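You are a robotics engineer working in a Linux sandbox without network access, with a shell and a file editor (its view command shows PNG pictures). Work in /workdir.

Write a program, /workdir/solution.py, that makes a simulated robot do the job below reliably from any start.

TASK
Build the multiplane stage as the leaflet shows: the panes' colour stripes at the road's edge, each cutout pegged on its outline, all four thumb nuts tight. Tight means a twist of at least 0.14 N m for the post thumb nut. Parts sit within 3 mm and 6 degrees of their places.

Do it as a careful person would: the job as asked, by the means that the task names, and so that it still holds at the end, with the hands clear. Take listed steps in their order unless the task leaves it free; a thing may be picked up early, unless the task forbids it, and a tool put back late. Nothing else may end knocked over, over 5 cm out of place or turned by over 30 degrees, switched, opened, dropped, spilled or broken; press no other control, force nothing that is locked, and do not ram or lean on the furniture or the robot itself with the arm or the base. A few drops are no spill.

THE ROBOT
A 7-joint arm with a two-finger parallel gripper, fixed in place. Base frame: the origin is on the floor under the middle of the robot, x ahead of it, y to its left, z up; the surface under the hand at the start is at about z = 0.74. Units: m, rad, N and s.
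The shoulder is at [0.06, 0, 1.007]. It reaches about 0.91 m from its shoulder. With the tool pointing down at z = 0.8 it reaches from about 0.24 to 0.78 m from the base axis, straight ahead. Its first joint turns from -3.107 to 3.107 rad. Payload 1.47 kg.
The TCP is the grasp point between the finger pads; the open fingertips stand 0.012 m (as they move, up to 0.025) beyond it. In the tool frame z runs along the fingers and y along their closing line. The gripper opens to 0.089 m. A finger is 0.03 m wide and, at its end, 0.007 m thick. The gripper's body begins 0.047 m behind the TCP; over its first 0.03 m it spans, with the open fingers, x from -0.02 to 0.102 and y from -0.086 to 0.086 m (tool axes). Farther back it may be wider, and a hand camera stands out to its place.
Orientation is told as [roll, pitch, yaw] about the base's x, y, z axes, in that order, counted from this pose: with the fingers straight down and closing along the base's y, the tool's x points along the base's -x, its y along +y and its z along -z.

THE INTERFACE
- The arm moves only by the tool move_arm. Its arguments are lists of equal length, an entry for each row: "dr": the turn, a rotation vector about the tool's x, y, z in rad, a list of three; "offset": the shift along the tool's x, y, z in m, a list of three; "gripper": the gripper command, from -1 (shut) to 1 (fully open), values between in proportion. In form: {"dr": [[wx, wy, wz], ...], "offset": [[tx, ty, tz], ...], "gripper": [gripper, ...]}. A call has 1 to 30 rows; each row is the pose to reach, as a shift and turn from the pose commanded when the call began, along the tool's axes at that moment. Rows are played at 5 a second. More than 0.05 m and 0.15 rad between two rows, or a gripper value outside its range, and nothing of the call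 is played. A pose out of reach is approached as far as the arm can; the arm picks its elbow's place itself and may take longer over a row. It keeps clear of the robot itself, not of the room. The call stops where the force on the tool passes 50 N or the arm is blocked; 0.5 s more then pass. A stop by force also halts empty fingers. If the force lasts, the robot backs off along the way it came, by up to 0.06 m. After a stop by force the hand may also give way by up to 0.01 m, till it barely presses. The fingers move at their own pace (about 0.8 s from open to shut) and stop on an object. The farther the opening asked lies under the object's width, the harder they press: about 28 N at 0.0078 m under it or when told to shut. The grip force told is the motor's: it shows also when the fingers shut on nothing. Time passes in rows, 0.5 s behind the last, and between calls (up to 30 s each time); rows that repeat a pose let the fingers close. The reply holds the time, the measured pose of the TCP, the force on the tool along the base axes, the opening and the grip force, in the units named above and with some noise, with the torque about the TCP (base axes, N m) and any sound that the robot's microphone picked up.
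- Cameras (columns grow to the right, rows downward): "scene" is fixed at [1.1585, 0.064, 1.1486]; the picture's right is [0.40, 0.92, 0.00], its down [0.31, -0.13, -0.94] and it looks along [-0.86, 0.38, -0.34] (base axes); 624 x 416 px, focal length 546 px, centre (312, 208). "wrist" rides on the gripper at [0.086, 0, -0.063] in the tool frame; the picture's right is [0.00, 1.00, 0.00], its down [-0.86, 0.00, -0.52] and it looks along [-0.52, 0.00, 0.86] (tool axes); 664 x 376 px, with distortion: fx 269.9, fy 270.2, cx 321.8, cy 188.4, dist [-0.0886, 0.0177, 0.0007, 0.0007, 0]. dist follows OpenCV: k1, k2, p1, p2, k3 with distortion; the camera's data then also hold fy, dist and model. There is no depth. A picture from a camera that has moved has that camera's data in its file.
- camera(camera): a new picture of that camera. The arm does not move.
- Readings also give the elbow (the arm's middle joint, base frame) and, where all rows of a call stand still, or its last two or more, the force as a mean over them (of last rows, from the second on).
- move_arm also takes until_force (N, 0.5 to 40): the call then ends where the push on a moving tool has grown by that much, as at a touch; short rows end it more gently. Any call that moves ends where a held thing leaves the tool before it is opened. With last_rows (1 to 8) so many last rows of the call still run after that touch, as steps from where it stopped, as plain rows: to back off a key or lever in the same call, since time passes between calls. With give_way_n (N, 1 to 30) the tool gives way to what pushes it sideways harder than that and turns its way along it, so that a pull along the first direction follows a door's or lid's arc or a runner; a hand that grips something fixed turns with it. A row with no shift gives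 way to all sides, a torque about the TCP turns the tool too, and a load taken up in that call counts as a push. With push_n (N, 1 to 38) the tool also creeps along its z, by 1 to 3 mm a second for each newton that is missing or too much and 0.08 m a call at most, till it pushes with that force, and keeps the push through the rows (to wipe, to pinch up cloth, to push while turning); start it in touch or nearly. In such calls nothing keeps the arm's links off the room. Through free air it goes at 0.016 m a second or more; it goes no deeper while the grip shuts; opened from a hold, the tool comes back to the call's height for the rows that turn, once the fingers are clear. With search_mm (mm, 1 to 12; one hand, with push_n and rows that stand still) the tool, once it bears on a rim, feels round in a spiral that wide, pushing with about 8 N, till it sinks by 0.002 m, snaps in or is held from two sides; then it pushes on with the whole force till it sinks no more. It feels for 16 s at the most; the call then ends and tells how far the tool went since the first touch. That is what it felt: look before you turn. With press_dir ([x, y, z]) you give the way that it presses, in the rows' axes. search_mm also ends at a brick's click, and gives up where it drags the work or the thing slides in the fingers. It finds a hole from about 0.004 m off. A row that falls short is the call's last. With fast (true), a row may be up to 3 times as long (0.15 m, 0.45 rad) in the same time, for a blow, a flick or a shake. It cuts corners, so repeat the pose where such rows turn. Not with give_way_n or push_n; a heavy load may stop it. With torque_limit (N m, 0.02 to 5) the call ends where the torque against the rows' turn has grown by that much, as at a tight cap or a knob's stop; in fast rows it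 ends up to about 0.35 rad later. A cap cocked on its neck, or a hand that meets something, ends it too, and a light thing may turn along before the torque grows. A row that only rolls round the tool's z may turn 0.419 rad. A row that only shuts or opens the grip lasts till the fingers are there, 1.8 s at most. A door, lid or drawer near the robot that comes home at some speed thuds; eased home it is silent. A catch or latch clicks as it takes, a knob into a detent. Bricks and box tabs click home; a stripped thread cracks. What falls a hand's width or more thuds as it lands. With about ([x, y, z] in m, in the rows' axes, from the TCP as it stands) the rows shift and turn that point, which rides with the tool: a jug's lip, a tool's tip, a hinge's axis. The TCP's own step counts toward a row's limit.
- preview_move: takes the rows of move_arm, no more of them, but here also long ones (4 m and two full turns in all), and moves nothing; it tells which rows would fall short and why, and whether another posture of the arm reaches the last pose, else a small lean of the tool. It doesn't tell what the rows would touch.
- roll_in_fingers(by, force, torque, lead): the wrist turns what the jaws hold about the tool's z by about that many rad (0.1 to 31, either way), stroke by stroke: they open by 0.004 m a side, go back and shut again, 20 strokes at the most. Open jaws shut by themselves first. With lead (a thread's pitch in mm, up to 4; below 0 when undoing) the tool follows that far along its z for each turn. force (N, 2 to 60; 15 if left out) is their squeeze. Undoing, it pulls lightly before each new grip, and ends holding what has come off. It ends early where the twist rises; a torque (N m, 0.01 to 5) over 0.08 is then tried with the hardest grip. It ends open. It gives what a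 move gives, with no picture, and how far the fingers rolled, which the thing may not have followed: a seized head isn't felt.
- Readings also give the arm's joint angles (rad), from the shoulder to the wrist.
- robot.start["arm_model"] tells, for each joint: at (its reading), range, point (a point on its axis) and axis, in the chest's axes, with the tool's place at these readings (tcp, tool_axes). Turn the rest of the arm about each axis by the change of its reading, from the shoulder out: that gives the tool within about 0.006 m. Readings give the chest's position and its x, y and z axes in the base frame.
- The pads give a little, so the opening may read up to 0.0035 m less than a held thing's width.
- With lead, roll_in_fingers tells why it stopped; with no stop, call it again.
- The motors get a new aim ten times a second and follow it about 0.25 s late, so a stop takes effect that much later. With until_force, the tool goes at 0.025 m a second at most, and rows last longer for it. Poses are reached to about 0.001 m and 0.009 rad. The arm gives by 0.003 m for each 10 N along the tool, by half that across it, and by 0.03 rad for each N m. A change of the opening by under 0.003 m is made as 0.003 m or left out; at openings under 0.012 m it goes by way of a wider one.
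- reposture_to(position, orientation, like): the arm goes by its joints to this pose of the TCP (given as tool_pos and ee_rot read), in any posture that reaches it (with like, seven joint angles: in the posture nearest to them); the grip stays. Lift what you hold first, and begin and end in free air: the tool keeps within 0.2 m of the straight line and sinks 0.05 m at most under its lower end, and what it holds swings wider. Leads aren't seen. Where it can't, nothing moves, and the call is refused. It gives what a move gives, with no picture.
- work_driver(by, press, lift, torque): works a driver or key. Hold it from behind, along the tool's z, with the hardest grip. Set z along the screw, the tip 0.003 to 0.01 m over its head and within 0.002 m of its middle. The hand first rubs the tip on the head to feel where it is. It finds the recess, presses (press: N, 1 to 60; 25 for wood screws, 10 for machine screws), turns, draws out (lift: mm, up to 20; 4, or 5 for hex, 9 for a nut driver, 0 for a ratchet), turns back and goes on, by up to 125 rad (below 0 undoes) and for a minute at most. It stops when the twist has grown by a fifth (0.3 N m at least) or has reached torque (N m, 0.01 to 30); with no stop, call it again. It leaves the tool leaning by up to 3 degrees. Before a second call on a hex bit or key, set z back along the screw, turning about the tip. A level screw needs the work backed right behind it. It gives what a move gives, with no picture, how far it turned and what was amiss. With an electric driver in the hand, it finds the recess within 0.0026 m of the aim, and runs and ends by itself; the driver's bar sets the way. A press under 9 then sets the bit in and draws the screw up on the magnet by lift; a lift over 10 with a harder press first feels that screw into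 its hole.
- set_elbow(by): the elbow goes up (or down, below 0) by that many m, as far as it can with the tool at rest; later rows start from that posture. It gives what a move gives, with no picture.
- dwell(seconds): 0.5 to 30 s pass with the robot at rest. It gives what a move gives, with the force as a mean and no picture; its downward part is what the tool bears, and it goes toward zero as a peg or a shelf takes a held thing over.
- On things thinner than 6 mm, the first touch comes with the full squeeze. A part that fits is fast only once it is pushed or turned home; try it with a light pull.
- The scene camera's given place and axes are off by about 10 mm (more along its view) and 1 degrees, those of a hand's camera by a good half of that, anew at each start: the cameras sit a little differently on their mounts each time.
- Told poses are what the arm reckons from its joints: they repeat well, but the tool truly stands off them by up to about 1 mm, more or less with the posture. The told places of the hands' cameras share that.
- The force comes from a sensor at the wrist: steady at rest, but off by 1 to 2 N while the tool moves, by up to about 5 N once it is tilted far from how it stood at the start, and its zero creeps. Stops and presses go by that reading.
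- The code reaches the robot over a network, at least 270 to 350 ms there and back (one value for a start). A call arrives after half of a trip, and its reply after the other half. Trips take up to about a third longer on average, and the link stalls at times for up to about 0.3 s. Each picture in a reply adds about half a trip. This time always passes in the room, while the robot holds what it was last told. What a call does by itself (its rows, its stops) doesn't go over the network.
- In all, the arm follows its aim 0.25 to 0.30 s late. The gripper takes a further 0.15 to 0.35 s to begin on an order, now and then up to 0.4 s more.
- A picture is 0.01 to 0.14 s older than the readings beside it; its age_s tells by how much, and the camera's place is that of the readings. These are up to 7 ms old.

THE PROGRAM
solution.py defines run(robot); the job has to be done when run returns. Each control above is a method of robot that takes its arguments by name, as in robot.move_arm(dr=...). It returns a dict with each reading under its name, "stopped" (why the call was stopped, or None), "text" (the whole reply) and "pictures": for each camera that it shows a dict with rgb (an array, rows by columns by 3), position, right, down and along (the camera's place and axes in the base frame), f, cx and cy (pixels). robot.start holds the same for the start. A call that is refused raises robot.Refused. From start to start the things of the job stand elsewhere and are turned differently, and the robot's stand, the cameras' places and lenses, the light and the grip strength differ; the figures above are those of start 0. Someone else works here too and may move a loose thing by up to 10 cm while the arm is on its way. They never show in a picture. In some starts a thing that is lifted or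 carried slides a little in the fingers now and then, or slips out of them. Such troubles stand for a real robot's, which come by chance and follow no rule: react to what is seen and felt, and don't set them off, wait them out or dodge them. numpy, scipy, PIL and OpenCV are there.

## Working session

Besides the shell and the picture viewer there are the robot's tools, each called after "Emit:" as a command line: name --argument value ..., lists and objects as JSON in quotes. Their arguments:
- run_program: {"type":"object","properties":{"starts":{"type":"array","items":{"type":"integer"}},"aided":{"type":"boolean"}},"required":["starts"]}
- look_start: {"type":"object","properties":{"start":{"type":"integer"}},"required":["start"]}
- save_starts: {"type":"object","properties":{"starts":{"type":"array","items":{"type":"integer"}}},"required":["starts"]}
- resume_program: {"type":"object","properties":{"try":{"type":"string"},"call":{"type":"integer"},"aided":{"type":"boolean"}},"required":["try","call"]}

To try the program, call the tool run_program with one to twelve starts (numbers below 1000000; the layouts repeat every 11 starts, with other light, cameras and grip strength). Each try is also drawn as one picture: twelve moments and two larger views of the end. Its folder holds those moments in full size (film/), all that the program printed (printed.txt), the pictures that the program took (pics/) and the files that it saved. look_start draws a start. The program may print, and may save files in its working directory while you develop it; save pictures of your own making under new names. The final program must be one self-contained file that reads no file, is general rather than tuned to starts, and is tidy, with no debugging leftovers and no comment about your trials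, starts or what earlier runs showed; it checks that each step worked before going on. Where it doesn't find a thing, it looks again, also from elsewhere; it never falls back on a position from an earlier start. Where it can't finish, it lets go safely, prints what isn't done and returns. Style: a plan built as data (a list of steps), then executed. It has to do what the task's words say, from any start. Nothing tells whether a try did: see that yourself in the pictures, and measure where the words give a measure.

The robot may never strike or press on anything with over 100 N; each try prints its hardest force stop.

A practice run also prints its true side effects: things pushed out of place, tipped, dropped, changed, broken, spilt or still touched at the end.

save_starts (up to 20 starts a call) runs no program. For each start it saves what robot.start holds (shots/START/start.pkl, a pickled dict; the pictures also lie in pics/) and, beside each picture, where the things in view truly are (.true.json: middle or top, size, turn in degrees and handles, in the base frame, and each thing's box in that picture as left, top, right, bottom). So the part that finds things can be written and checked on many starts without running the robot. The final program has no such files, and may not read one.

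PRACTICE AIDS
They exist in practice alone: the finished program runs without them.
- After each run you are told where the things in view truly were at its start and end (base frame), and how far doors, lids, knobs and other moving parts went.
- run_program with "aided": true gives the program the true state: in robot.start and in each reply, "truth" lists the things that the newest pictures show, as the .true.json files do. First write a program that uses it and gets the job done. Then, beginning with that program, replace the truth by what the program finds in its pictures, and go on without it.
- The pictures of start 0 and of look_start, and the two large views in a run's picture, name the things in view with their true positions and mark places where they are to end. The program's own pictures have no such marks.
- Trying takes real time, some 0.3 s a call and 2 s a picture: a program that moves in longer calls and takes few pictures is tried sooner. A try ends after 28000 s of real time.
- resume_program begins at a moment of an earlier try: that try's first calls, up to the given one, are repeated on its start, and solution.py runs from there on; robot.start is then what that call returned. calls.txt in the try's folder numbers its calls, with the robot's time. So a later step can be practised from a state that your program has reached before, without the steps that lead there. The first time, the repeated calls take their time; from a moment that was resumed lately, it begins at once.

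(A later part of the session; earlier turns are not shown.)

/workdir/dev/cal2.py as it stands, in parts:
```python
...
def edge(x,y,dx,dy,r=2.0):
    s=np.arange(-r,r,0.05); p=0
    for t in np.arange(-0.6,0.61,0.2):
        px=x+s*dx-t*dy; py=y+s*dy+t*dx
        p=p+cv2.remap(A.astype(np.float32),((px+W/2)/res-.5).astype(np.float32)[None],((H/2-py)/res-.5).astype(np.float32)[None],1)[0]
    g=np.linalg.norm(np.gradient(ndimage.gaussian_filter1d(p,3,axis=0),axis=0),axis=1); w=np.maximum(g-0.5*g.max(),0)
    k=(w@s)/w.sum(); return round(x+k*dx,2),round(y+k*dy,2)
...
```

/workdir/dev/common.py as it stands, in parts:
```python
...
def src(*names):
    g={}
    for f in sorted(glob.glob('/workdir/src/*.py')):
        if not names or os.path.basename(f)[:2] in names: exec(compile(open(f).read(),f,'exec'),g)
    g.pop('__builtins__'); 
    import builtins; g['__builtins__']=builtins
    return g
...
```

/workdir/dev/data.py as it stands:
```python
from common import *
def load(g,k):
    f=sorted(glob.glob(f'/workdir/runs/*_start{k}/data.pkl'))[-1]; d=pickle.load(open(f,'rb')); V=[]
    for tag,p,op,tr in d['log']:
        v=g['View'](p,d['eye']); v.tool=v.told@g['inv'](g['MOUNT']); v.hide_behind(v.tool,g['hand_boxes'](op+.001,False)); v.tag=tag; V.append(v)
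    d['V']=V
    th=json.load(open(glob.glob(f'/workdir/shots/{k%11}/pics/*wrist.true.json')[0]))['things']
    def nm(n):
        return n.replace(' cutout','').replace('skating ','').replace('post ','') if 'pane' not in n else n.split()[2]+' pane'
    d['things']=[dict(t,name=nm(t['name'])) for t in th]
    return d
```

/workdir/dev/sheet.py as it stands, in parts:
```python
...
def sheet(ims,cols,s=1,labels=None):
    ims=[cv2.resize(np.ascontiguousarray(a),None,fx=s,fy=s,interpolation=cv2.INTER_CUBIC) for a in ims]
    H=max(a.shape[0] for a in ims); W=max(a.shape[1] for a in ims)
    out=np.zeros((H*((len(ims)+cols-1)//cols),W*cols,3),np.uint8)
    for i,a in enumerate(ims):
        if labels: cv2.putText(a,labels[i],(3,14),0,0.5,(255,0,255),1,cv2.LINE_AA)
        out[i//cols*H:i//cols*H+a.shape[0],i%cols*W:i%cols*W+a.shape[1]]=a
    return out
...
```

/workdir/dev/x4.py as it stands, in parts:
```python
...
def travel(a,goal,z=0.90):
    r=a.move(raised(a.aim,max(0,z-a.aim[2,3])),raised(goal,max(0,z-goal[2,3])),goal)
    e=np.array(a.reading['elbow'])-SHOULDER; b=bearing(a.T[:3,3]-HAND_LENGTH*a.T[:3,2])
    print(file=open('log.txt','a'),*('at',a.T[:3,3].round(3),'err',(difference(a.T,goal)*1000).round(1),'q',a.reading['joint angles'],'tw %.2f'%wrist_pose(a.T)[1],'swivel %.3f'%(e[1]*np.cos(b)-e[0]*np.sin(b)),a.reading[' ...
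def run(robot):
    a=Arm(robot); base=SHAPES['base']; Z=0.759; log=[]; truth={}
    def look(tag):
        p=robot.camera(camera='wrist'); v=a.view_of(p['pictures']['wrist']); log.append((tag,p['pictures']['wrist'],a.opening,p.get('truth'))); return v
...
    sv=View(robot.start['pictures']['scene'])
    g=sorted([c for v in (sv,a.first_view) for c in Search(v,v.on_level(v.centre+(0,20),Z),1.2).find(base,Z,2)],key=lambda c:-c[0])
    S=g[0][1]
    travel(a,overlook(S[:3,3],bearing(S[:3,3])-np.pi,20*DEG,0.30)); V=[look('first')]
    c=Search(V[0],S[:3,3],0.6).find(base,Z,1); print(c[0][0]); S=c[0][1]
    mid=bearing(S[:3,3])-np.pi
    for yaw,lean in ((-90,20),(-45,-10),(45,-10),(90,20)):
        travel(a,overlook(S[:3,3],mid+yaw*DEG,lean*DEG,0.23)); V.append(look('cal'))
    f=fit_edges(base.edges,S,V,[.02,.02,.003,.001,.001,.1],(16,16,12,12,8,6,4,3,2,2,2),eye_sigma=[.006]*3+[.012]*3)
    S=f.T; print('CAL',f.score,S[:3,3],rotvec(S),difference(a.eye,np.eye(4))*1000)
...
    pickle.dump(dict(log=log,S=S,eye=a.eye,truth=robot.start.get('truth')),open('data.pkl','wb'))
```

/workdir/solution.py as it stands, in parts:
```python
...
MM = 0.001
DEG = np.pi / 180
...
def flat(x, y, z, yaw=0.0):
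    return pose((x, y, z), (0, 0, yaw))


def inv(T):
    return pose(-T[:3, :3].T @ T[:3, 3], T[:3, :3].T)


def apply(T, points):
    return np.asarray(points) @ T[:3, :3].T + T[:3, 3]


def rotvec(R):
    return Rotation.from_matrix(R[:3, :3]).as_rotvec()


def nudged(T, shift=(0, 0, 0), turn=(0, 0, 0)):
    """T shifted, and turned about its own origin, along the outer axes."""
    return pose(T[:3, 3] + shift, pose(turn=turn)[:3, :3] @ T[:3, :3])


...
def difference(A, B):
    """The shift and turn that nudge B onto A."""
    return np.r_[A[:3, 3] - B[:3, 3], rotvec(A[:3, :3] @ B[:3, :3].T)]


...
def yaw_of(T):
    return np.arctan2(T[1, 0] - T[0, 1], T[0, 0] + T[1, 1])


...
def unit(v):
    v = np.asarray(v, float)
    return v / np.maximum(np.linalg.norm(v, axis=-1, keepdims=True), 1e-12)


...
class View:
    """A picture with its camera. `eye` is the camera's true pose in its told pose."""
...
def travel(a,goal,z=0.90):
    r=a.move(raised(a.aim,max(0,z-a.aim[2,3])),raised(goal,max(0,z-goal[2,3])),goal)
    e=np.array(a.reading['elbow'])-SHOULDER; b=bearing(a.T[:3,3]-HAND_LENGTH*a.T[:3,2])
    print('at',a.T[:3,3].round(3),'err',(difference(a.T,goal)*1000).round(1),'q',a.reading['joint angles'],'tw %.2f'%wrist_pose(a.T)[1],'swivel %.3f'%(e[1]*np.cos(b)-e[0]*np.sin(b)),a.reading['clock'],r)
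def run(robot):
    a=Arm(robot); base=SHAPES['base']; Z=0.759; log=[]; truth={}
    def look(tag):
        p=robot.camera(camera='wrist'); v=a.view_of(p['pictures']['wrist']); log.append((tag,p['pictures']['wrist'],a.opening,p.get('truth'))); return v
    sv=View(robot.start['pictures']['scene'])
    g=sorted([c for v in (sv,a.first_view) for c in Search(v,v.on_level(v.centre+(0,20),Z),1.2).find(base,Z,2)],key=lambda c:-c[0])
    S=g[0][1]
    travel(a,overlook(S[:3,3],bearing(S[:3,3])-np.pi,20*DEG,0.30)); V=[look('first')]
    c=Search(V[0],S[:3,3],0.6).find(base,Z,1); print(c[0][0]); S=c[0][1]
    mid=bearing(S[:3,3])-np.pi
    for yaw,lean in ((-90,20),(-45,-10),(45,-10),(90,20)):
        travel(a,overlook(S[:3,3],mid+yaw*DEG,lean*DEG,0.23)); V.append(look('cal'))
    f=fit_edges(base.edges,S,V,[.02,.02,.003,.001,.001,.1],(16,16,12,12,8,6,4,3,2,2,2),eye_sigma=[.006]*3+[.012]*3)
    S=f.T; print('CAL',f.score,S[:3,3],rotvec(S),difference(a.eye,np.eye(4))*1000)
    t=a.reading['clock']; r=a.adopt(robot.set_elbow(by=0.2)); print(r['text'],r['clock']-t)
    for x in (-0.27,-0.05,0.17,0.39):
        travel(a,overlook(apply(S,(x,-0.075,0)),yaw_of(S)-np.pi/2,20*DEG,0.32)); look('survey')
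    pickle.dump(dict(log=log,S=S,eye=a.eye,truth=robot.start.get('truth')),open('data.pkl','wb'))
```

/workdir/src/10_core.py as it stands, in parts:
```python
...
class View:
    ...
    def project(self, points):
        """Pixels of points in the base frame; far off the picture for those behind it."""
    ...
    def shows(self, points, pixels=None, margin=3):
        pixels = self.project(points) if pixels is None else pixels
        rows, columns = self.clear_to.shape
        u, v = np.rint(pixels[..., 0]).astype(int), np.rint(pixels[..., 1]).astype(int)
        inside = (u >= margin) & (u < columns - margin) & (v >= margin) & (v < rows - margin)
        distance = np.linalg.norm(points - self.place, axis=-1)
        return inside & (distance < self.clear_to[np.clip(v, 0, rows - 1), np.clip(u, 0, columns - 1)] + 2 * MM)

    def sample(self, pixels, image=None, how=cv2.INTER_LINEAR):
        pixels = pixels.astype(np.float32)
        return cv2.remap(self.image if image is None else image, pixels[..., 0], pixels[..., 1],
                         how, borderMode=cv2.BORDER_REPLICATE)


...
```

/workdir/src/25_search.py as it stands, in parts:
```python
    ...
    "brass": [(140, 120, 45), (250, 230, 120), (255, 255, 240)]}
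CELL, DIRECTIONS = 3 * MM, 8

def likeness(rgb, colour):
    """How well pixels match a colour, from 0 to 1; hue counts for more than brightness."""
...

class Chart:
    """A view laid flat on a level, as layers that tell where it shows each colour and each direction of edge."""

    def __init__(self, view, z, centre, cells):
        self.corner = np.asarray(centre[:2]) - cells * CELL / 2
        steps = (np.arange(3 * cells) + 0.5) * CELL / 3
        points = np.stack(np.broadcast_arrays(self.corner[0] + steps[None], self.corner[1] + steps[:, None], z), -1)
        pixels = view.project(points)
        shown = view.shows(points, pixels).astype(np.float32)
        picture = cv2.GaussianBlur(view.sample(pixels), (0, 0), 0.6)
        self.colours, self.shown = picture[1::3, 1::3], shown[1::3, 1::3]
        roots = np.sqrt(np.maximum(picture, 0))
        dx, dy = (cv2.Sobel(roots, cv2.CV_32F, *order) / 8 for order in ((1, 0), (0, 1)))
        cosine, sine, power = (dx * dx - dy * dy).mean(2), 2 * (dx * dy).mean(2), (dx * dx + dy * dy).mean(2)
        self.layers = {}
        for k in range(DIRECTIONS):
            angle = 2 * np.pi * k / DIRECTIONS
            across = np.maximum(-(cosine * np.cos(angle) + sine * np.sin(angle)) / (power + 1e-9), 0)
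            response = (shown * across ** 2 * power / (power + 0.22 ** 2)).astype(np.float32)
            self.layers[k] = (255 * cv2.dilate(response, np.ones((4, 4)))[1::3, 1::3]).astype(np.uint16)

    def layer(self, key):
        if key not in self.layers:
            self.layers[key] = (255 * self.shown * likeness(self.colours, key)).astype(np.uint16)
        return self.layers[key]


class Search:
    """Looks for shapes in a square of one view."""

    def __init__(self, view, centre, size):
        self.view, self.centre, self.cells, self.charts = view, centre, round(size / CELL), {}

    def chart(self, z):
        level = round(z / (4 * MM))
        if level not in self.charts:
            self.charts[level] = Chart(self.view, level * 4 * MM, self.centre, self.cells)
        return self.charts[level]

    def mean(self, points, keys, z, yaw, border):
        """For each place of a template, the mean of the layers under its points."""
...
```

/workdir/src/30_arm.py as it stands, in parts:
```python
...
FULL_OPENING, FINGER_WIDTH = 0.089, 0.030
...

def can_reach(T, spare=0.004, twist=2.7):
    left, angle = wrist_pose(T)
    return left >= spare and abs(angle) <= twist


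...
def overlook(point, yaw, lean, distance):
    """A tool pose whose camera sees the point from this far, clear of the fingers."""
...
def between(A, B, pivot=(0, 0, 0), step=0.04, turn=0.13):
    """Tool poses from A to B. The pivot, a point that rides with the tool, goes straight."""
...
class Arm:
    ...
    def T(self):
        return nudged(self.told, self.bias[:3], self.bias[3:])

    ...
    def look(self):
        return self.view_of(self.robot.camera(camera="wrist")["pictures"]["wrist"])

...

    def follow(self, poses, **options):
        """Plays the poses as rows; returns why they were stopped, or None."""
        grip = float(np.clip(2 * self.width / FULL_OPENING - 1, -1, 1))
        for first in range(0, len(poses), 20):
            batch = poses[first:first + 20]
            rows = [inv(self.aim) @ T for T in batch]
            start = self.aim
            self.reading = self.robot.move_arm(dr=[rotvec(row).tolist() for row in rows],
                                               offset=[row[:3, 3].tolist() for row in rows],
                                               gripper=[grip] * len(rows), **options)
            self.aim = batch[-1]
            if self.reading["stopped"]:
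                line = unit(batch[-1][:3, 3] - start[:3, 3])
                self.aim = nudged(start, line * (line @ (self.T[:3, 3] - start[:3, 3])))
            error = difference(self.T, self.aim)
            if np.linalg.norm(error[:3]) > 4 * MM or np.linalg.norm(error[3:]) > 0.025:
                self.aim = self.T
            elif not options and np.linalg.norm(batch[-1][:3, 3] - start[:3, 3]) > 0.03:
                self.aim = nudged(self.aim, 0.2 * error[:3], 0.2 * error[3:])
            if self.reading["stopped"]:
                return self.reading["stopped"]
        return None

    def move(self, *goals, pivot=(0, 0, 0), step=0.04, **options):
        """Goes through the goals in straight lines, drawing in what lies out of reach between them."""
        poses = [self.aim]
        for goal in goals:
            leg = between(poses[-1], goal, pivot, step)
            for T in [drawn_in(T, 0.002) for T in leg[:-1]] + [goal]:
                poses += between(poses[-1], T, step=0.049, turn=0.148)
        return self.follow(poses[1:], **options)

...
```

```bash
cd /workdir; python3 - <<'E'
s=open('src/30_arm.py').read()
old=s[s.index("    def follow(self"):s.index("    def move(self")]
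new='''    def play(self, poses, **options):
        """One call that plays the poses as rows."""
        rows = [inv(self.aim) @ T for T in poses]
        grip = float(np.clip(2 * self.width / FULL_OPENING - 1, -1, 1))
        self.reading = self.robot.move_arm(dr=[rotvec(row).tolist() for row in rows],
                                           offset=[row[:3, 3].tolist() for row in rows],
                                           gripper=[grip] * len(rows), **options)
        start, self.aim = self.aim, poses[-1]
        way = self.aim[:3, 3] - start[:3, 3]
        if self.reading["stopped"]:
            self.aim = nudged(start, unit(way) * (unit(way) @ (self.T[:3, 3] - start[:3, 3])))
        error = difference(self.T, self.aim)
        if np.linalg.norm(error[:3]) > 4 * MM or np.linalg.norm(error[3:]) > 0.025:
            self.aim = self.T
        elif not options and np.linalg.norm(way) > 0.03:
            self.aim = nudged(self.aim, 0.2 * error[:3], 0.2 * error[3:])
        return self.reading["stopped"]

    def follow(self, poses, **options):
        """Goes through closely spaced poses; returns why it was stopped, or None."""
        while poses:
            poses = between(self.aim, poses[0], step=0.049, turn=0.148) + poses[1:]
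            if self.play(poses[:24], **options):
                return self.reading["stopped"]
            poses = poses[24:]
        return None

    def unwind(self):
        """Rolls the hand till its last joint stands in the middle of its range."""
        angle = self.reading["joint angles"][6]
        count = int(abs(angle) / 0.3) + 1
        self.play([self.aim @ flat(0, 0, 0, -angle * k / count) for k in range(1, count + 1)])

'''
s=s.replace(old,new)
s=s.replace("twist=2.7","twist=2.5")
open('src/30_arm.py','w').write(s)
s=open('dev/x4.py').read()
s=s.replace("    sv=View(","    a.unwind(); print(a.reading['joint angles'])\n    sv=View(")
s=s[:s.index("    t=a.reading['clock']; r=a.adopt")]+'''    for x,y in ((0,.03),(-.27,.03),(-.28,-.12),(-.05,-.12),(.17,-.12),(.39,-.12),(.29,.03)):
        travel(a,overlook(apply(S,(x,y,0)),yaw_of(S)-np.pi/2,20*DEG,0.30)); look('survey')
    pickle.dump(dict(log=log,S=S,eye=a.eye,truth=robot.start.get('truth')),open('data.pkl','wb'))
'''
s=s.replace("    print('at',","    print(file=open('log.txt','a'),*('at',").replace("a.reading['clock'],r)\n","a.reading['clock'],r))\n")
open('dev/x4.py','w').write(s)
E
cat src/*.py dev/x4.py > solution.py; python3 -c "import solution"
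```

```text
(no output)
```

Emit:
run_program --starts '[22,23,24,25,26,27,28,29,30,31,32]' --aided true

```text
start 22: the program ran to its end; ended at 49 s after 26 calls; force stops 0; side effects: none; picture: runs/009_start22/film.png
truly, at the start (base frame, m): tall riser middle [0.503, 0.392, 0.764], turned 9.0 degrees; tall riser middle [0.605, 0.37, 0.764], turned 0.0 degrees; pane with blue grips middle [0.555, 0.535, 0.765], turned 0.0 degrees; cloud cutout middle [0.357, 0.393, 0.758], turned 93.0 degrees; sun cutout middle [0.205, 0.323, 0.758], turned 0.0 degrees; medium riser middle [0.419, 0.34, 0.761], turned 175.0 degrees; medium riser middle [0.565, 0.37, 0.761], turned 0.0 degrees; pane with green grips middle [0.049, 0.344, 0.765], turned 170.0 degrees; house cutout middle [0.29, 0.323, 0.758], turned 0.0 degrees; tree cutout middle [0.205, 0.395, 0.758], turned 0.0 degrees; low riser middle [0.721, 0.486, 0.749], turned -28.0 degrees; low riser middle [0.645, 0.37, 0.758], turned 0.0 degrees; pane with purple grips middle [0.045, 0.535, 0.765], turned 0.0 degrees; skating cat cutout middle [0.376, 0.323, 0.758], turned 0.0 degrees; ramp cutout middle [0.289, 0.396, 0.758], turned 0.0 degrees; post thumb nut middle [0.184, 0.449, 0.755], turned -58.0 degrees
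truly, at the end (base frame, m): tall riser middle [0.503, 0.392, 0.764], turned 9.0 degrees; tall riser middle [0.605, 0.37, 0.764], turned 0.0 degrees; pane with blue grips middle [0.555, 0.535, 0.765], turned 0.0 degrees; cloud cutout middle [0.357, 0.393, 0.758], turned 93.0 degrees; sun cutout middle [0.205, 0.323, 0.758], turned 0.0 degrees; medium riser middle [0.419, 0.34, 0.761], turned 175.0 degrees; medium riser middle [0.565, 0.37, 0.761], turned 0.0 degrees; pane with green grips middle [0.049, 0.344, 0.765], turned 170.0 degrees; house cutout middle [0.29, 0.323, 0.758], turned 0.0 degrees; tree cutout middle [0.205, 0.395, 0.758], turned 0.0 degrees; low riser middle [0.721, 0.486, 0.749], turned -28.0 degrees; low riser middle [0.645, 0.37, 0.758], turned 0.0 degrees; pane with purple grips middle [0.045, 0.535, 0.765], turned 0.0 degrees; skating cat cutout middle [0.376, 0.323, 0.758], turned 0.0 degrees; ramp cutout middle [0.289, 0.396, 0.758], turned 0.0 degrees; post thumb nut middle [0.184, 0.449, 0.755], turned -58.0 degrees
[1.461, 0.03, 0.054, 1.803, 0.0, 1.309, 0.003]
0.62853456
CAL 0.8472101077426226 [0.29940541 0.52063841 0.7593699 ] [ 8.17279265e-05  6.30249084e-07 -8.62352712e-03] [ 7.18097243  0.67829786 13.93993224  1.16871431  2.92459275  0.84874652]

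start 23: the program ran to its end; ended at 47 s after 26 calls; force stops 0; side effects: none; picture: runs/009_start23/film.png
truly, at the start (base frame, m): tall riser middle [0.704, 0.038, 0.764], turned -46.0 degrees; tall riser middle [0.78, -0.111, 0.755], turned 173.0 degrees; pane with blue grips middle [0.806, 0.163, 0.765], turned -45.0 degrees; cloud cutout middle [0.581, 0.192, 0.758], turned -45.0 degrees; sun cutout middle [0.388, 0.247, 0.756], turned -34.0 degrees; medium riser middle [0.612, 0.124, 0.761], turned -45.0 degrees; medium riser middle [0.901, 0.011, 0.752], turned -40.0 degrees; pane with green grips middle [0.292, 0.449, 0.765], turned -35.0 degrees; house cutout middle [0.465, 0.214, 0.758], turned 140.0 degrees; tree cutout middle [0.44, 0.307, 0.757], turned 158.0 degrees; low riser middle [0.633, 0.043, 0.758], turned -29.0 degrees; low riser middle [0.753, -0.018, 0.758], turned -45.0 degrees; pane with purple grips middle [0.445, 0.523, 0.765], turned -45.0 degrees; skating cat cutout middle [0.529, 0.14, 0.758], turned -45.0 degrees; ramp cutout middle [0.52, 0.252, 0.758], turned -45.0 degrees; post thumb nut middle [0.439, 0.395, 0.755], turned 22.0 degrees
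truly, at the end (base frame, m): tall riser middle [0.704, 0.038, 0.764], turned -46.0 degrees; tall riser middle [0.78, -0.111, 0.755], turned 173.0 degrees; pane with blue grips middle [0.806, 0.163, 0.765], turned -45.0 degrees; cloud cutout middle [0.581, 0.192, 0.758], turned -45.0 degrees; sun cutout middle [0.388, 0.247, 0.756], turned -34.0 degrees; medium riser middle [0.612, 0.124, 0.761], turned -45.0 degrees; medium riser middle [0.901, 0.011, 0.752], turned -40.0 degrees; pane with green grips middle [0.292, 0.449, 0.765], turned -35.0 degrees; house cutout middle [0.465, 0.214, 0.758], turned 140.0 degrees; tree cutout middle [0.44, 0.307, 0.757], turned 158.0 degrees; low riser middle [0.633, 0.043, 0.758], turned -29.0 degrees; low riser middle [0.753, -0.018, 0.758], turned -45.0 degrees; pane with purple grips middle [0.445, 0.523, 0.765], turned -45.0 degrees; skating cat cutout middle [0.529, 0.14, 0.758], turned -45.0 degrees; ramp cutout middle [0.52, 0.252, 0.758], turned -45.0 degrees; post thumb nut middle [0.439, 0.395, 0.755], turned 22.0 degrees
[0.663, -0.548, 0.325, 2.173, 0.168, 1.494, -0.178]
0.70722646
CAL 0.7729627310539139 [0.6153814  0.331841   0.75928564] [ 6.91265930e-05 -4.79749720e-05 -7.89823254e-01] [ 4.48657911 -6.44202014  7.49496566 11.80835783  9.36682376 -4.27480093]

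start 24: the program ran to its end; ended at 47 s after 26 calls; force stops 0; side effects: none; picture: runs/009_start24/film.png
truly, at the start (base frame, m): tall riser middle [0.635, 0.37, 0.764], turned 0.0 degrees; tall riser middle [0.755, 0.37, 0.764], turned 0.0 degrees; pane with blue grips middle [0.744, 0.545, 0.765], turned 173.0 degrees; cloud cutout middle [0.525, 0.396, 0.758], turned 0.0 degrees; sun cutout middle [0.306, 0.27, 0.751], turned 101.0 degrees; medium riser middle [0.595, 0.37, 0.761], turned 0.0 degrees; medium riser middle [0.715, 0.37, 0.761], turned 0.0 degrees; pane with green grips middle [0.195, 0.365, 0.765], turned 0.0 degrees; house cutout middle [0.442, 0.282, 0.754], turned -29.0 degrees; tree cutout middle [0.355, 0.395, 0.758], turned 0.0 degrees; low riser middle [0.675, 0.37, 0.758], turned 0.0 degrees; low riser middle [0.862, 0.346, 0.754], turned -98.0 degrees; pane with purple grips middle [0.121, 0.582, 0.763], turned 76.0 degrees; skating cat cutout middle [0.526, 0.323, 0.758], turned 0.0 degrees; ramp cutout middle [0.439, 0.396, 0.758], turned 0.0 degrees; post thumb nut middle [0.296, 0.481, 0.755], turned -111.0 degrees
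truly, at the end (base frame, m): tall riser middle [0.635, 0.37, 0.764], turned 0.0 degrees; tall riser middle [0.755, 0.37, 0.764], turned 0.0 degrees; pane with blue grips middle [0.744, 0.545, 0.765], turned 173.0 degrees; cloud cutout middle [0.525, 0.396, 0.758], turned 0.0 degrees; sun cutout middle [0.306, 0.27, 0.751], turned 101.0 degrees; medium riser middle [0.595, 0.37, 0.761], turned 0.0 degrees; medium riser middle [0.715, 0.37, 0.761], turned 0.0 degrees; pane with green grips middle [0.195, 0.365, 0.765], turned 0.0 degrees; house cutout middle [0.442, 0.282, 0.754], turned -29.0 degrees; tree cutout middle [0.355, 0.395, 0.758], turned 0.0 degrees; low riser middle [0.675, 0.37, 0.758], turned 0.0 degrees; low riser middle [0.862, 0.346, 0.754], turned -98.0 degrees; pane with purple grips middle [0.121, 0.582, 0.763], turned 76.0 degrees; skating cat cutout middle [0.526, 0.323, 0.758], turned 0.0 degrees; ramp cutout middle [0.439, 0.396, 0.758], turned 0.0 degrees; post thumb nut middle [0.296, 0.481, 0.755], turned -111.0 degrees
[0.675, -0.257, 0.243, 1.96, 0.063, 1.431, -0.052]
0.72681975
CAL 0.8053737589747785 [0.44980095 0.51986788 0.75893853] [2.23991189e-05 3.48400842e-05 1.03418819e-02] [ 3.75878758  1.11336798 -8.4630108  -2.35156789  2.5368059   2.95218585]

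start 25: the program ran to its end; ended at 46 s after 26 calls; force stops 0; side effects: none; picture: runs/009_start25/film.png
truly, at the start (base frame, m): tall riser middle [0.535, 0.42, 0.764], turned 0.0 degrees; tall riser middle [0.655, 0.42, 0.764], turned 0.0 degrees; pane with blue grips middle [0.605, 0.585, 0.765], turned 0.0 degrees; cloud cutout middle [0.437, 0.47, 0.756], turned 139.0 degrees; sun cutout middle [0.239, 0.325, 0.748], turned 6.0 degrees; medium riser middle [0.495, 0.42, 0.761], turned 0.0 degrees; medium riser middle [0.615, 0.42, 0.761], turned 0.0 degrees; pane with green grips middle [0.095, 0.415, 0.765], turned 0.0 degrees; house cutout middle [0.308, 0.366, 0.756], turned 19.0 degrees; tree cutout middle [0.255, 0.445, 0.758], turned 0.0 degrees; low riser middle [0.575, 0.42, 0.758], turned 0.0 degrees; low riser middle [0.755, 0.439, 0.755], turned -88.0 degrees; pane with purple grips middle [0.095, 0.585, 0.765], turned 0.0 degrees; skating cat cutout middle [0.426, 0.373, 0.758], turned 0.0 degrees; ramp cutout middle [0.339, 0.446, 0.758], turned 0.0 degrees; post thumb nut middle [0.233, 0.532, 0.755], turned 0.0 degrees
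truly, at the end (base frame, m): tall riser middle [0.535, 0.42, 0.764], turned 0.0 degrees; tall riser middle [0.655, 0.42, 0.764], turned 0.0 degrees; pane with blue grips middle [0.605, 0.585, 0.765], turned 0.0 degrees; cloud cutout middle [0.437, 0.47, 0.756], turned 139.0 degrees; sun cutout middle [0.239, 0.325, 0.748], turned 6.0 degrees; medium riser middle [0.495, 0.42, 0.761], turned 0.0 degrees; medium riser middle [0.615, 0.42, 0.761], turned 0.0 degrees; pane with green grips middle [0.095, 0.415, 0.765], turned 0.0 degrees; house cutout middle [0.308, 0.366, 0.756], turned 19.0 degrees; tree cutout middle [0.255, 0.445, 0.758], turned 0.0 degrees; low riser middle [0.575, 0.42, 0.758], turned 0.0 degrees; low riser middle [0.755, 0.439, 0.755], turned -88.0 degrees; pane with purple grips middle [0.095, 0.585, 0.765], turned 0.0 degrees; skating cat cutout middle [0.426, 0.373, 0.758], turned 0.0 degrees; ramp cutout middle [0.339, 0.446, 0.758], turned 0.0 degrees; post thumb nut middle [0.233, 0.532, 0.755], turned 0.0 degrees
[1.157, 0.038, 0.028, 1.693, -0.002, 1.412, 0.005]
0.6936196
CAL 0.751665399808673 [0.35123525 0.56838649 0.75935382] [ 1.51218706e-04 -3.52300078e-05 -2.88050966e-03] [ 5.31195346  4.13705349 -8.14594412 -5.72372933  0.04737673  5.12928959]

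start 26: the program ran to its end; ended at 49 s after 26 calls; force stops 0; side effects: none; picture: runs/009_start26/film.png
truly, at the start (base frame, m): tall riser middle [0.488, -0.451, 0.755], turned 119.0 degrees; tall riser middle [0.52, -0.305, 0.764], turned -90.0 degrees; pane with blue grips middle [0.685, -0.255, 0.765], turned -90.0 degrees; cloud cutout middle [0.569, -0.05, 0.755], turned -28.0 degrees; sun cutout middle [0.465, 0.066, 0.756], turned -21.0 degrees; medium riser middle [0.459, -0.141, 0.761], turned 72.0 degrees; medium riser middle [0.52, -0.265, 0.761], turned -90.0 degrees; pane with green grips middle [0.515, 0.255, 0.765], turned -90.0 degrees; house cutout middle [0.473, 0.01, 0.758], turned -90.0 degrees; tree cutout middle [0.545, 0.095, 0.758], turned -90.0 degrees; low riser middle [0.52, -0.225, 0.758], turned -90.0 degrees; low riser middle [0.461, -0.35, 0.758], turned 86.0 degrees; pane with purple grips middle [0.685, 0.255, 0.765], turned -90.0 degrees; skating cat cutout middle [0.473, -0.075, 0.758], turned -90.0 degrees; ramp cutout middle [0.546, 0.011, 0.758], turned -90.0 degrees; post thumb nut middle [0.632, 0.117, 0.755], turned -90.0 degrees
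truly, at the end (base frame, m): tall riser middle [0.488, -0.451, 0.755], turned 119.0 degrees; tall riser middle [0.52, -0.305, 0.764], turned -90.0 degrees; pane with blue grips middle [0.685, -0.255, 0.765], turned -90.0 degrees; cloud cutout middle [0.569, -0.05, 0.755], turned -28.0 degrees; sun cutout middle [0.465, 0.066, 0.756], turned -21.0 degrees; medium riser middle [0.459, -0.141, 0.761], turned 72.0 degrees; medium riser middle [0.52, -0.265, 0.761], turned -90.0 degrees; pane with green grips middle [0.515, 0.255, 0.765], turned -90.0 degrees; house cutout middle [0.473, 0.01, 0.758], turned -90.0 degrees; tree cutout middle [0.545, 0.095, 0.758], turned -90.0 degrees; low riser middle [0.52, -0.225, 0.758], turned -90.0 degrees; low riser middle [0.461, -0.35, 0.758], turned 86.0 degrees; pane with purple grips middle [0.685, 0.255, 0.765], turned -90.0 degrees; skating cat cutout middle [0.473, -0.075, 0.758], turned -90.0 degrees; ramp cutout middle [0.546, 0.011, 0.758], turned -90.0 degrees; post thumb nut middle [0.632, 0.117, 0.755], turned -90.0 degrees
[0.482, 0.016, 0.073, 1.868, 0.002, 1.26, 0.005]
0.7815803
CAL 0.7865424804647075 [ 6.69824205e-01 -4.48088655e-04  7.58695746e-01] [ 9.60228684e-05 -3.40849018e-05 -1.57724241e+00] [ -1.61221623  -0.39470411   0.10014404   2.88070981 -12.95431301
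  -2.36109458]

start 27: the program ran to its end; ended at 48 s after 26 calls; force stops 0; side effects: none; picture: runs/009_start27/film.png
truly, at the start (base frame, m): tall riser middle [0.535, 0.37, 0.764], turned 0.0 degrees; tall riser middle [0.655, 0.37, 0.764], turned 0.0 degrees; pane with blue grips middle [0.605, 0.535, 0.765], turned 0.0 degrees; cloud cutout middle [0.434, 0.418, 0.757], turned -102.0 degrees; sun cutout middle [0.252, 0.295, 0.756], turned 170.0 degrees; medium riser middle [0.495, 0.37, 0.761], turned 0.0 degrees; medium riser middle [0.62, 0.394, 0.761], turned 3.0 degrees; pane with green grips middle [-0.002, 0.345, 0.762], turned -166.0 degrees; house cutout middle [0.34, 0.323, 0.758], turned 0.0 degrees; tree cutout middle [0.226, 0.362, 0.755], turned -167.0 degrees; low riser middle [0.575, 0.37, 0.758], turned 0.0 degrees; low riser middle [0.803, 0.395, 0.749], turned -151.0 degrees; pane with purple grips middle [0.095, 0.535, 0.765], turned 0.0 degrees; skating cat cutout middle [0.426, 0.323, 0.758], turned 0.0 degrees; ramp cutout middle [0.339, 0.396, 0.758], turned 0.0 degrees; post thumb nut middle [0.239, 0.493, 0.755], turned 160.0 degrees
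truly, at the end (base frame, m): tall riser middle [0.535, 0.37, 0.764], turned 0.0 degrees; tall riser middle [0.655, 0.37, 0.764], turned 0.0 degrees; pane with blue grips middle [0.605, 0.535, 0.765], turned 0.0 degrees; cloud cutout middle [0.434, 0.418, 0.757], turned -102.0 degrees; sun cutout middle [0.252, 0.295, 0.756], turned 170.0 degrees; medium riser middle [0.495, 0.37, 0.761], turned 0.0 degrees; medium riser middle [0.62, 0.394, 0.761], turned 3.0 degrees; pane with green grips middle [-0.002, 0.345, 0.762], turned -166.0 degrees; house cutout middle [0.34, 0.323, 0.758], turned 0.0 degrees; tree cutout middle [0.226, 0.362, 0.755], turned -167.0 degrees; low riser middle [0.575, 0.37, 0.758], turned 0.0 degrees; low riser middle [0.803, 0.395, 0.749], turned -151.0 degrees; pane with purple grips middle [0.095, 0.535, 0.765], turned 0.0 degrees; skating cat cutout middle [0.426, 0.323, 0.758], turned 0.0 degrees; ramp cutout middle [0.339, 0.396, 0.758], turned 0.0 degrees; post thumb nut middle [0.239, 0.493, 0.755], turned 160.0 degrees
[0.691, -0.066, 0.11, 2.005, 0.009, 1.204, -0.005]
0.75112873
CAL 0.786337494503417 [0.35116289 0.5192914  0.75912076] [ 1.19809855e-04 -9.03119769e-05 -1.08438382e-02] [-4.39940148  0.77746582 -2.73600366 -1.97296074 -9.14522176 -1.04047068]

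start 28: the program ran to its end; ended at 46 s after 26 calls; force stops 0; side effects: none; picture: runs/009_start28/film.png
truly, at the start (base frame, m): tall riser middle [0.51, 0.507, 0.764], turned -172.0 degrees; tall riser middle [0.655, 0.37, 0.764], turned 0.0 degrees; pane with blue grips middle [0.703, 0.538, 0.762], turned 179.0 degrees; cloud cutout middle [0.425, 0.396, 0.758], turned 0.0 degrees; sun cutout middle [0.19, 0.29, 0.756], turned -30.0 degrees; medium riser middle [0.495, 0.37, 0.761], turned 0.0 degrees; medium riser middle [0.615, 0.37, 0.761], turned 0.0 degrees; pane with green grips middle [0.021, 0.394, 0.765], turned 175.0 degrees; house cutout middle [0.322, 0.271, 0.75], turned 99.0 degrees; tree cutout middle [0.21, 0.371, 0.755], turned -91.0 degrees; low riser middle [0.575, 0.37, 0.758], turned 0.0 degrees; low riser middle [0.733, 0.372, 0.756], turned -138.0 degrees; pane with purple grips middle [0.095, 0.535, 0.765], turned 0.0 degrees; skating cat cutout middle [0.426, 0.323, 0.758], turned 0.0 degrees; ramp cutout middle [0.317, 0.381, 0.757], turned -43.0 degrees; post thumb nut middle [0.221, 0.424, 0.755], turned -14.0 degrees
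truly, at the end (base frame, m): tall riser middle [0.51, 0.507, 0.764], turned -172.0 degrees; tall riser middle [0.655, 0.37, 0.764], turned 0.0 degrees; pane with blue grips middle [0.703, 0.538, 0.762], turned 179.0 degrees; cloud cutout middle [0.425, 0.396, 0.758], turned 0.0 degrees; sun cutout middle [0.19, 0.29, 0.756], turned -30.0 degrees; medium riser middle [0.495, 0.37, 0.761], turned 0.0 degrees; medium riser middle [0.615, 0.37, 0.761], turned 0.0 degrees; pane with green grips middle [0.021, 0.394, 0.765], turned 175.0 degrees; house cutout middle [0.322, 0.271, 0.75], turned 99.0 degrees; tree cutout middle [0.21, 0.371, 0.755], turned -91.0 degrees; low riser middle [0.575, 0.37, 0.758], turned 0.0 degrees; low riser middle [0.733, 0.372, 0.756], turned -138.0 degrees; pane with purple grips middle [0.095, 0.535, 0.765], turned 0.0 degrees; skating cat cutout middle [0.426, 0.323, 0.758], turned 0.0 degrees; ramp cutout middle [0.317, 0.381, 0.757], turned -43.0 degrees; post thumb nut middle [0.221, 0.424, 0.755], turned -14.0 degrees
[1.264, -0.091, 0.152, 2.026, 0.017, 1.206, -0.003]
0.6909935
CAL 0.773385966298883 [0.35144258 0.51953074 0.75988787] [ 9.58316342e-06  1.67617169e-05 -8.84642963e-03] [ 8.58235151 -1.3699608  10.00993736 -2.14207579  2.35465991  1.73554748]

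start 29: the program ran to its end; ended at 50 s after 26 calls; force stops 0; side effects: none; picture: runs/009_start29/film.png
truly, at the start (base frame, m): tall riser middle [0.485, 0.42, 0.764], turned 0.0 degrees; tall riser middle [0.751, 0.41, 0.755], turned 19.0 degrees; pane with blue grips middle [0.555, 0.585, 0.765], turned 0.0 degrees; cloud cutout middle [0.375, 0.446, 0.758], turned 0.0 degrees; sun cutout middle [0.18, 0.326, 0.751], turned 21.0 degrees; medium riser middle [0.445, 0.42, 0.761], turned 0.0 degrees; medium riser middle [0.565, 0.42, 0.761], turned 0.0 degrees; pane with green grips middle [0.025, 0.415, 0.765], turned -174.0 degrees; house cutout middle [0.276, 0.314, 0.747], turned -136.0 degrees; tree cutout middle [0.182, 0.422, 0.755], turned 120.0 degrees; low riser middle [0.525, 0.42, 0.758], turned 0.0 degrees; low riser middle [0.645, 0.42, 0.758], turned 0.0 degrees; pane with purple grips middle [0.045, 0.585, 0.765], turned 0.0 degrees; skating cat cutout middle [0.376, 0.373, 0.758], turned 0.0 degrees; ramp cutout middle [0.289, 0.446, 0.758], turned 0.0 degrees; post thumb nut middle [0.183, 0.532, 0.755], turned 0.0 degrees
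truly, at the end (base frame, m): tall riser middle [0.485, 0.42, 0.764], turned 0.0 degrees; tall riser middle [0.751, 0.41, 0.755], turned 19.0 degrees; pane with blue grips middle [0.555, 0.585, 0.765], turned 0.0 degrees; cloud cutout middle [0.375, 0.446, 0.758], turned 0.0 degrees; sun cutout middle [0.18, 0.326, 0.751], turned 21.0 degrees; medium riser middle [0.445, 0.42, 0.761], turned 0.0 degrees; medium riser middle [0.565, 0.42, 0.761], turned 0.0 degrees; pane with green grips middle [0.025, 0.415, 0.765], turned -174.0 degrees; house cutout middle [0.276, 0.314, 0.747], turned -136.0 degrees; tree cutout middle [0.182, 0.422, 0.755], turned 120.0 degrees; low riser middle [0.525, 0.42, 0.758], turned 0.0 degrees; low riser middle [0.645, 0.42, 0.758], turned 0.0 degrees; pane with purple grips middle [0.045, 0.585, 0.765], turned 0.0 degrees; skating cat cutout middle [0.376, 0.373, 0.758], turned 0.0 degrees; ramp cutout middle [0.289, 0.446, 0.758], turned 0.0 degrees; post thumb nut middle [0.183, 0.532, 0.755], turned 0.0 degrees
[0.607, -0.251, 0.251, 2.051, 0.066, 1.335, -0.049]
0.77252656
CAL 0.7987924486759861 [0.29928764 0.56947895 0.75872849] [ 3.10848312e-05 -6.15669460e-05 -2.39676730e-03] [ 0.817574    0.1051039   3.89192881 -2.41296677 -4.29691453  5.36607185]

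start 30: the program ran to its end; ended at 45 s after 26 calls; force stops 0; side effects: none; picture: runs/009_start30/film.png
truly, at the start (base frame, m): tall riser middle [0.32, -0.485, 0.764], turned -90.0 degrees; tall riser middle [0.332, -0.755, 0.755], turned 77.0 degrees; pane with blue grips middle [0.485, -0.555, 0.765], turned -90.0 degrees; cloud cutout middle [0.347, -0.375, 0.758], turned -90.0 degrees; sun cutout middle [0.269, -0.23, 0.757], turned -105.0 degrees; medium riser middle [0.32, -0.445, 0.761], turned -90.0 degrees; medium riser middle [0.286, -0.581, 0.761], turned -70.0 degrees; pane with green grips middle [0.315, -0.045, 0.765], turned -90.0 degrees; house cutout middle [0.273, -0.29, 0.758], turned -90.0 degrees; tree cutout middle [0.368, -0.22, 0.757], turned -101.0 degrees; low riser middle [0.32, -0.525, 0.758], turned -90.0 degrees; low riser middle [0.32, -0.645, 0.758], turned -90.0 degrees; pane with purple grips middle [0.485, 0.036, 0.764], turned 92.0 degrees; skating cat cutout middle [0.273, -0.375, 0.758], turned -90.0 degrees; ramp cutout middle [0.346, -0.289, 0.758], turned -90.0 degrees; post thumb nut middle [0.432, -0.183, 0.755], turned -90.0 degrees
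truly, at the end (base frame, m): tall riser middle [0.32, -0.485, 0.764], turned -90.0 degrees; tall riser middle [0.332, -0.755, 0.755], turned 77.0 degrees; pane with blue grips middle [0.485, -0.555, 0.765], turned -90.0 degrees; cloud cutout middle [0.347, -0.375, 0.758], turned -90.0 degrees; sun cutout middle [0.269, -0.23, 0.757], turned -105.0 degrees; medium riser middle [0.32, -0.445, 0.761], turned -90.0 degrees; medium riser middle [0.286, -0.581, 0.761], turned -70.0 degrees; pane with green grips middle [0.315, -0.045, 0.765], turned -90.0 degrees; house cutout middle [0.273, -0.29, 0.758], turned -90.0 degrees; tree cutout middle [0.368, -0.22, 0.757], turned -101.0 degrees; low riser middle [0.32, -0.525, 0.758], turned -90.0 degrees; low riser middle [0.32, -0.645, 0.758], turned -90.0 degrees; pane with purple grips middle [0.485, 0.036, 0.764], turned 92.0 degrees; skating cat cutout middle [0.273, -0.375, 0.758], turned -90.0 degrees; ramp cutout middle [0.346, -0.289, 0.758], turned -90.0 degrees; post thumb nut middle [0.432, -0.183, 0.755], turned -90.0 degrees
[-0.375, -0.225, -0.253, 1.929, -0.059, 1.431, 0.042]
0.7836205
CAL 0.8026368188193439 [ 0.47092083 -0.29993085  0.75845777] [ 9.20224403e-05 -6.29980149e-06 -1.56830900e+00] [ 1.97607013  4.35018096 -1.18681654  2.01761068  1.43025857  4.44836784]

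start 31: the program ran to its end; ended at 44 s after 26 calls; force stops 0; side effects: none; picture: runs/009_start31/film.png
truly, at the start (base frame, m): tall riser middle [0.535, 0.42, 0.764], turned 0.0 degrees; tall riser middle [0.735, 0.467, 0.762], turned 70.0 degrees; pane with blue grips middle [0.605, 0.585, 0.765], turned 0.0 degrees; cloud cutout middle [0.407, 0.466, 0.755], turned -1.0 degrees; sun cutout middle [0.248, 0.323, 0.747], turned -13.0 degrees; medium riser middle [0.479, 0.414, 0.761], turned -176.0 degrees; medium riser middle [0.615, 0.42, 0.761], turned 0.0 degrees; pane with green grips middle [0.095, 0.415, 0.765], turned 0.0 degrees; house cutout middle [0.338, 0.326, 0.752], turned -53.0 degrees; tree cutout middle [0.255, 0.445, 0.758], turned 0.0 degrees; low riser middle [0.575, 0.42, 0.758], turned 0.0 degrees; low riser middle [0.802, 0.361, 0.749], turned 119.0 degrees; pane with purple grips middle [0.095, 0.585, 0.765], turned 0.0 degrees; skating cat cutout middle [0.425, 0.373, 0.758], turned 0.0 degrees; ramp cutout middle [0.339, 0.446, 0.758], turned 0.0 degrees; post thumb nut middle [0.238, 0.501, 0.755], turned -96.0 degrees
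truly, at the end (base frame, m): tall riser middle [0.535, 0.42, 0.764], turned 0.0 degrees; tall riser middle [0.735, 0.467, 0.762], turned 70.0 degrees; pane with blue grips middle [0.605, 0.585, 0.765], turned 0.0 degrees; cloud cutout middle [0.407, 0.466, 0.755], turned -1.0 degrees; sun cutout middle [0.248, 0.323, 0.747], turned -13.0 degrees; medium riser middle [0.479, 0.414, 0.761], turned -176.0 degrees; medium riser middle [0.615, 0.42, 0.761], turned 0.0 degrees; pane with green grips middle [0.095, 0.415, 0.765], turned 0.0 degrees; house cutout middle [0.338, 0.326, 0.752], turned -53.0 degrees; tree cutout middle [0.255, 0.445, 0.758], turned 0.0 degrees; low riser middle [0.575, 0.42, 0.758], turned 0.0 degrees; low riser middle [0.802, 0.361, 0.749], turned 119.0 degrees; pane with purple grips middle [0.095, 0.585, 0.765], turned 0.0 degrees; skating cat cutout middle [0.425, 0.373, 0.758], turned 0.0 degrees; ramp cutout middle [0.339, 0.446, 0.758], turned 0.0 degrees; post thumb nut middle [0.238, 0.501, 0.755], turned -96.0 degrees
[1.538, 0.119, -0.01, 1.564, 0.002, 1.463, 0.002]
0.8436186
CAL 0.7902429294838184 [0.35071865 0.570113   0.7584031 ] [ 1.11210049e-04  2.42082386e-05 -1.03176623e-02] [ 4.38167277  4.06664715 -2.02463931  7.0218576  -1.95129048  3.00423924]

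start 32: the program ran to its end; ended at 47 s after 26 calls; force stops 0; side effects: none; picture: runs/009_start32/film.png
truly, at the start (base frame, m): tall riser middle [0.535, 0.37, 0.764], turned 0.0 degrees; tall riser middle [0.655, 0.37, 0.764], turned 0.0 degrees; pane with blue grips middle [0.605, 0.535, 0.765], turned 0.0 degrees; cloud cutout middle [0.425, 0.396, 0.758], turned 0.0 degrees; sun cutout middle [0.255, 0.277, 0.751], turned 62.0 degrees; medium riser middle [0.495, 0.37, 0.761], turned 0.0 degrees; medium riser middle [0.615, 0.37, 0.761], turned 0.0 degrees; pane with green grips middle [0.095, 0.365, 0.765], turned 0.0 degrees; house cutout middle [0.338, 0.294, 0.756], turned -116.0 degrees; tree cutout middle [0.255, 0.395, 0.758], turned 0.0 degrees; low riser middle [0.575, 0.37, 0.758], turned 0.0 degrees; low riser middle [0.741, 0.399, 0.755], turned -154.0 degrees; pane with purple grips middle [0.057, 0.548, 0.763], turned -84.0 degrees; skating cat cutout middle [0.426, 0.323, 0.758], turned 0.0 degrees; ramp cutout middle [0.339, 0.396, 0.758], turned 0.0 degrees; post thumb nut middle [0.233, 0.482, 0.755], turned 0.0 degrees
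truly, at the end (base frame, m): tall riser middle [0.535, 0.37, 0.764], turned 0.0 degrees; tall riser middle [0.655, 0.37, 0.764], turned 0.0 degrees; pane with blue grips middle [0.605, 0.535, 0.765], turned 0.0 degrees; cloud cutout middle [0.425, 0.396, 0.758], turned 0.0 degrees; sun cutout middle [0.255, 0.277, 0.751], turned 62.0 degrees; medium riser middle [0.495, 0.37, 0.761], turned 0.0 degrees; medium riser middle [0.615, 0.37, 0.761], turned 0.0 degrees; pane with green grips middle [0.095, 0.365, 0.765], turned 0.0 degrees; house cutout middle [0.338, 0.294, 0.756], turned -116.0 degrees; tree cutout middle [0.255, 0.395, 0.758], turned 0.0 degrees; low riser middle [0.575, 0.37, 0.758], turned 0.0 degrees; low riser middle [0.741, 0.399, 0.755], turned -154.0 degrees; pane with purple grips middle [0.057, 0.548, 0.763], turned -84.0 degrees; skating cat cutout middle [0.426, 0.323, 0.758], turned 0.0 degrees; ramp cutout middle [0.339, 0.396, 0.758], turned 0.0 degrees; post thumb nut middle [0.233, 0.482, 0.755], turned 0.0 degrees
[1.026, -0.374, 0.255, 2.236, 0.099, 1.271, -0.089]
0.7810797
CAL 0.8315691516685912 [0.35111872 0.51995699 0.75865153] [ 8.13817889e-05 -5.04178124e-05  1.23310365e-03] [ 5.1584066  -1.52970606  0.77157213 -3.95663121  3.85328688 -0.93888326]
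```

```bash
cd /workdir; python3 - <<'E'
s=open('src/25_search.py').read()
head=s[:s.index("class Chart:")]
new='''class Chart:
    """A level rectangle about a frame, each place as the most upright view shows it. Its layers
    tell where there is each colour and each direction of edge."""

    def __init__(self, views, frame, size):
        x, y = ((np.arange(round(side / CELL)) + 0.5) * CELL - side / 2 for side in size)
        self.points = apply(frame, np.stack(np.broadcast_arrays(x[None], y[:, None], 0.0), -1))
        picture, upright = np.zeros((3 * len(y), 3 * len(x), 3), np.float32), np.zeros((len(y), len(x)))
        for view in views:
            pixels = view.project(self.points)
            sight = view.place - self.points
            merit = view.shows(self.points, pixels, margin=6) * sight[..., 2] ** 2 / (sight ** 2).sum(-1) ** 1.25
            better = np.kron(merit > upright, np.ones((3, 3), bool))
            picture[better] = view.sample(cv2.resize(pixels, None, fx=3, fy=3))[better]
            upright = np.maximum(upright, merit)
        self.picture = cv2.GaussianBlur(picture, (0, 0), 0.6)
        self.colours, self.shown = self.picture[1::3, 1::3], upright > 0
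        roots = np.sqrt(np.maximum(self.picture, 0))
        dx, dy = (cv2.Sobel(roots, cv2.CV_32F, *order) / 8 for order in ((1, 0), (0, 1)))
        cosine, sine, power = (dx * dx - dy * dy).mean(2), 2 * (dx * dy).mean(2), (dx * dx + dy * dy).mean(2)
        self.layers = {}
        for k in range(DIRECTIONS):
            angle = 2 * np.pi * k / DIRECTIONS
            across = np.maximum(-(cosine * np.cos(angle) + sine * np.sin(angle)) / (power + 1e-9), 0)
            response = (across ** 2 * power / (power + 0.22 ** 2)).astype(np.float32)
            self.layers[k] = (255 * self.shown * cv2.dilate(response, np.ones((4, 4)))[1::3, 1::3]).astype(np.uint16)

    def layer(self, key):
        if key not in self.layers:
            self.layers[key] = (255 * self.shown * likeness(self.colours, key)).astype(np.uint16)
        return self.layers[key]


class Search:
    """Looks for shapes in some views, within a rectangle about a frame."""

    def __init__(self, views, frame, size):
        self.views, self.frame, self.size, self.charts = views, frame, size, {}

    def chart(self, z):
        level = round(z / LEVEL)
        if level not in self.charts:
            self.charts[level] = Chart(self.views, flat(*self.frame[:2, 3], level * LEVEL, yaw_of(self.frame)), self.size)
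        return self.charts[level]

    def mean(self, points, keys, z, yaw, border):
        """For each place of a template, the mean of the layers under its points."""
        rows, columns = np.array(self.chart(z).shown.shape) - 2 * border
        total = np.zeros((rows, columns), np.uint16)
        cells = np.rint(apply(flat(0, 0, 0, yaw), points)[:, :2] / CELL).astype(int) + border
        for (i, j), height, key in zip(cells.tolist(), points[:, 2].tolist(), keys):
            total += self.chart(z + height).layer(key)[j:j + rows, i:i + columns]
        return total * np.float32(1 / (255 * len(points)))

    def find(self, shape, z, count):
        """The likeliest places of a shape that lies flat with its top at z. Each is a score and
        the poses at the yaws that suit it best."""
        upper = np.flatnonzero(shape.edges.faces[:, 0, 2] > 0)
        upper = upper[::int(np.ceil(len(upper) / 70))]
        points, along = shape.edges.point[upper], shape.edges.along[upper]
        radius = np.linalg.norm(np.vstack([points, shape.spots])[:, :2], axis=1).max()
        border = int(radius / CELL) + 2
        span = 2 * np.pi / shape.folds if shape.folds else 0
        best, best_yaw = 0, 0
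        for yaw in np.linspace(0, span, int(span * radius / (1.3 * CELL)) + 1, endpoint=False):
            directions = np.rint((np.arctan2(along[:, 1], along[:, 0]) + yaw) * DIRECTIONS / np.pi).astype(int) % DIRECTIONS
            score = (self.mean(points, directions.tolist(), z, yaw, border)
                     * self.mean(shape.spots, shape.spot_colours, z, yaw, border))
            best_yaw, best = np.where(score > best, yaw, best_yaw), np.maximum(score, best)
        peaks = np.argwhere((best == ndimage.maximum_filter(best, 7)) & (best > 0.04))
        peaks = sorted(map(tuple, peaks), key=lambda peak: -best[peak])[:count]
        places = self.chart(z).points[border:, border:]
        return [(best[peak], flat(*places[peak][:2], z, best_yaw[peak] + yaw_of(self.frame))) for peak in peaks]
'''
head=head.replace("CELL, DIRECTIONS = 3 * MM, 8","CELL, LEVEL, DIRECTIONS = 3 * MM, 6 * MM, 8")
open('src/25_search.py','w').write(head+new)
E
cd dev; cat > t_mos.py <<'E'
from data import *
import time
g=src(); globals().update(g)
ims=[]
for k in map(int,sys.argv[1:]):
    d=load(g,k); t=time.time()
    c=Chart([v for v in d['V'] if v.tag=='survey'],d['S']@flat(.04,-.07,.005),(1.1,.56)); print(time.time()-t)
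    ims.append(np.clip(c.picture,0,255).astype(np.uint8)[::-1,:,::-1])
cv2.imwrite('/workdir/tmp/a.png',sheet(ims,2,0.8))
E
python3 t_mos.py 23 24 28 30 31 32
```

```text
0.25171804428100586
0.2241222858428955
0.21028494834899902
0.19777870178222656
0.26906704902648926
0.22821879386901855
```

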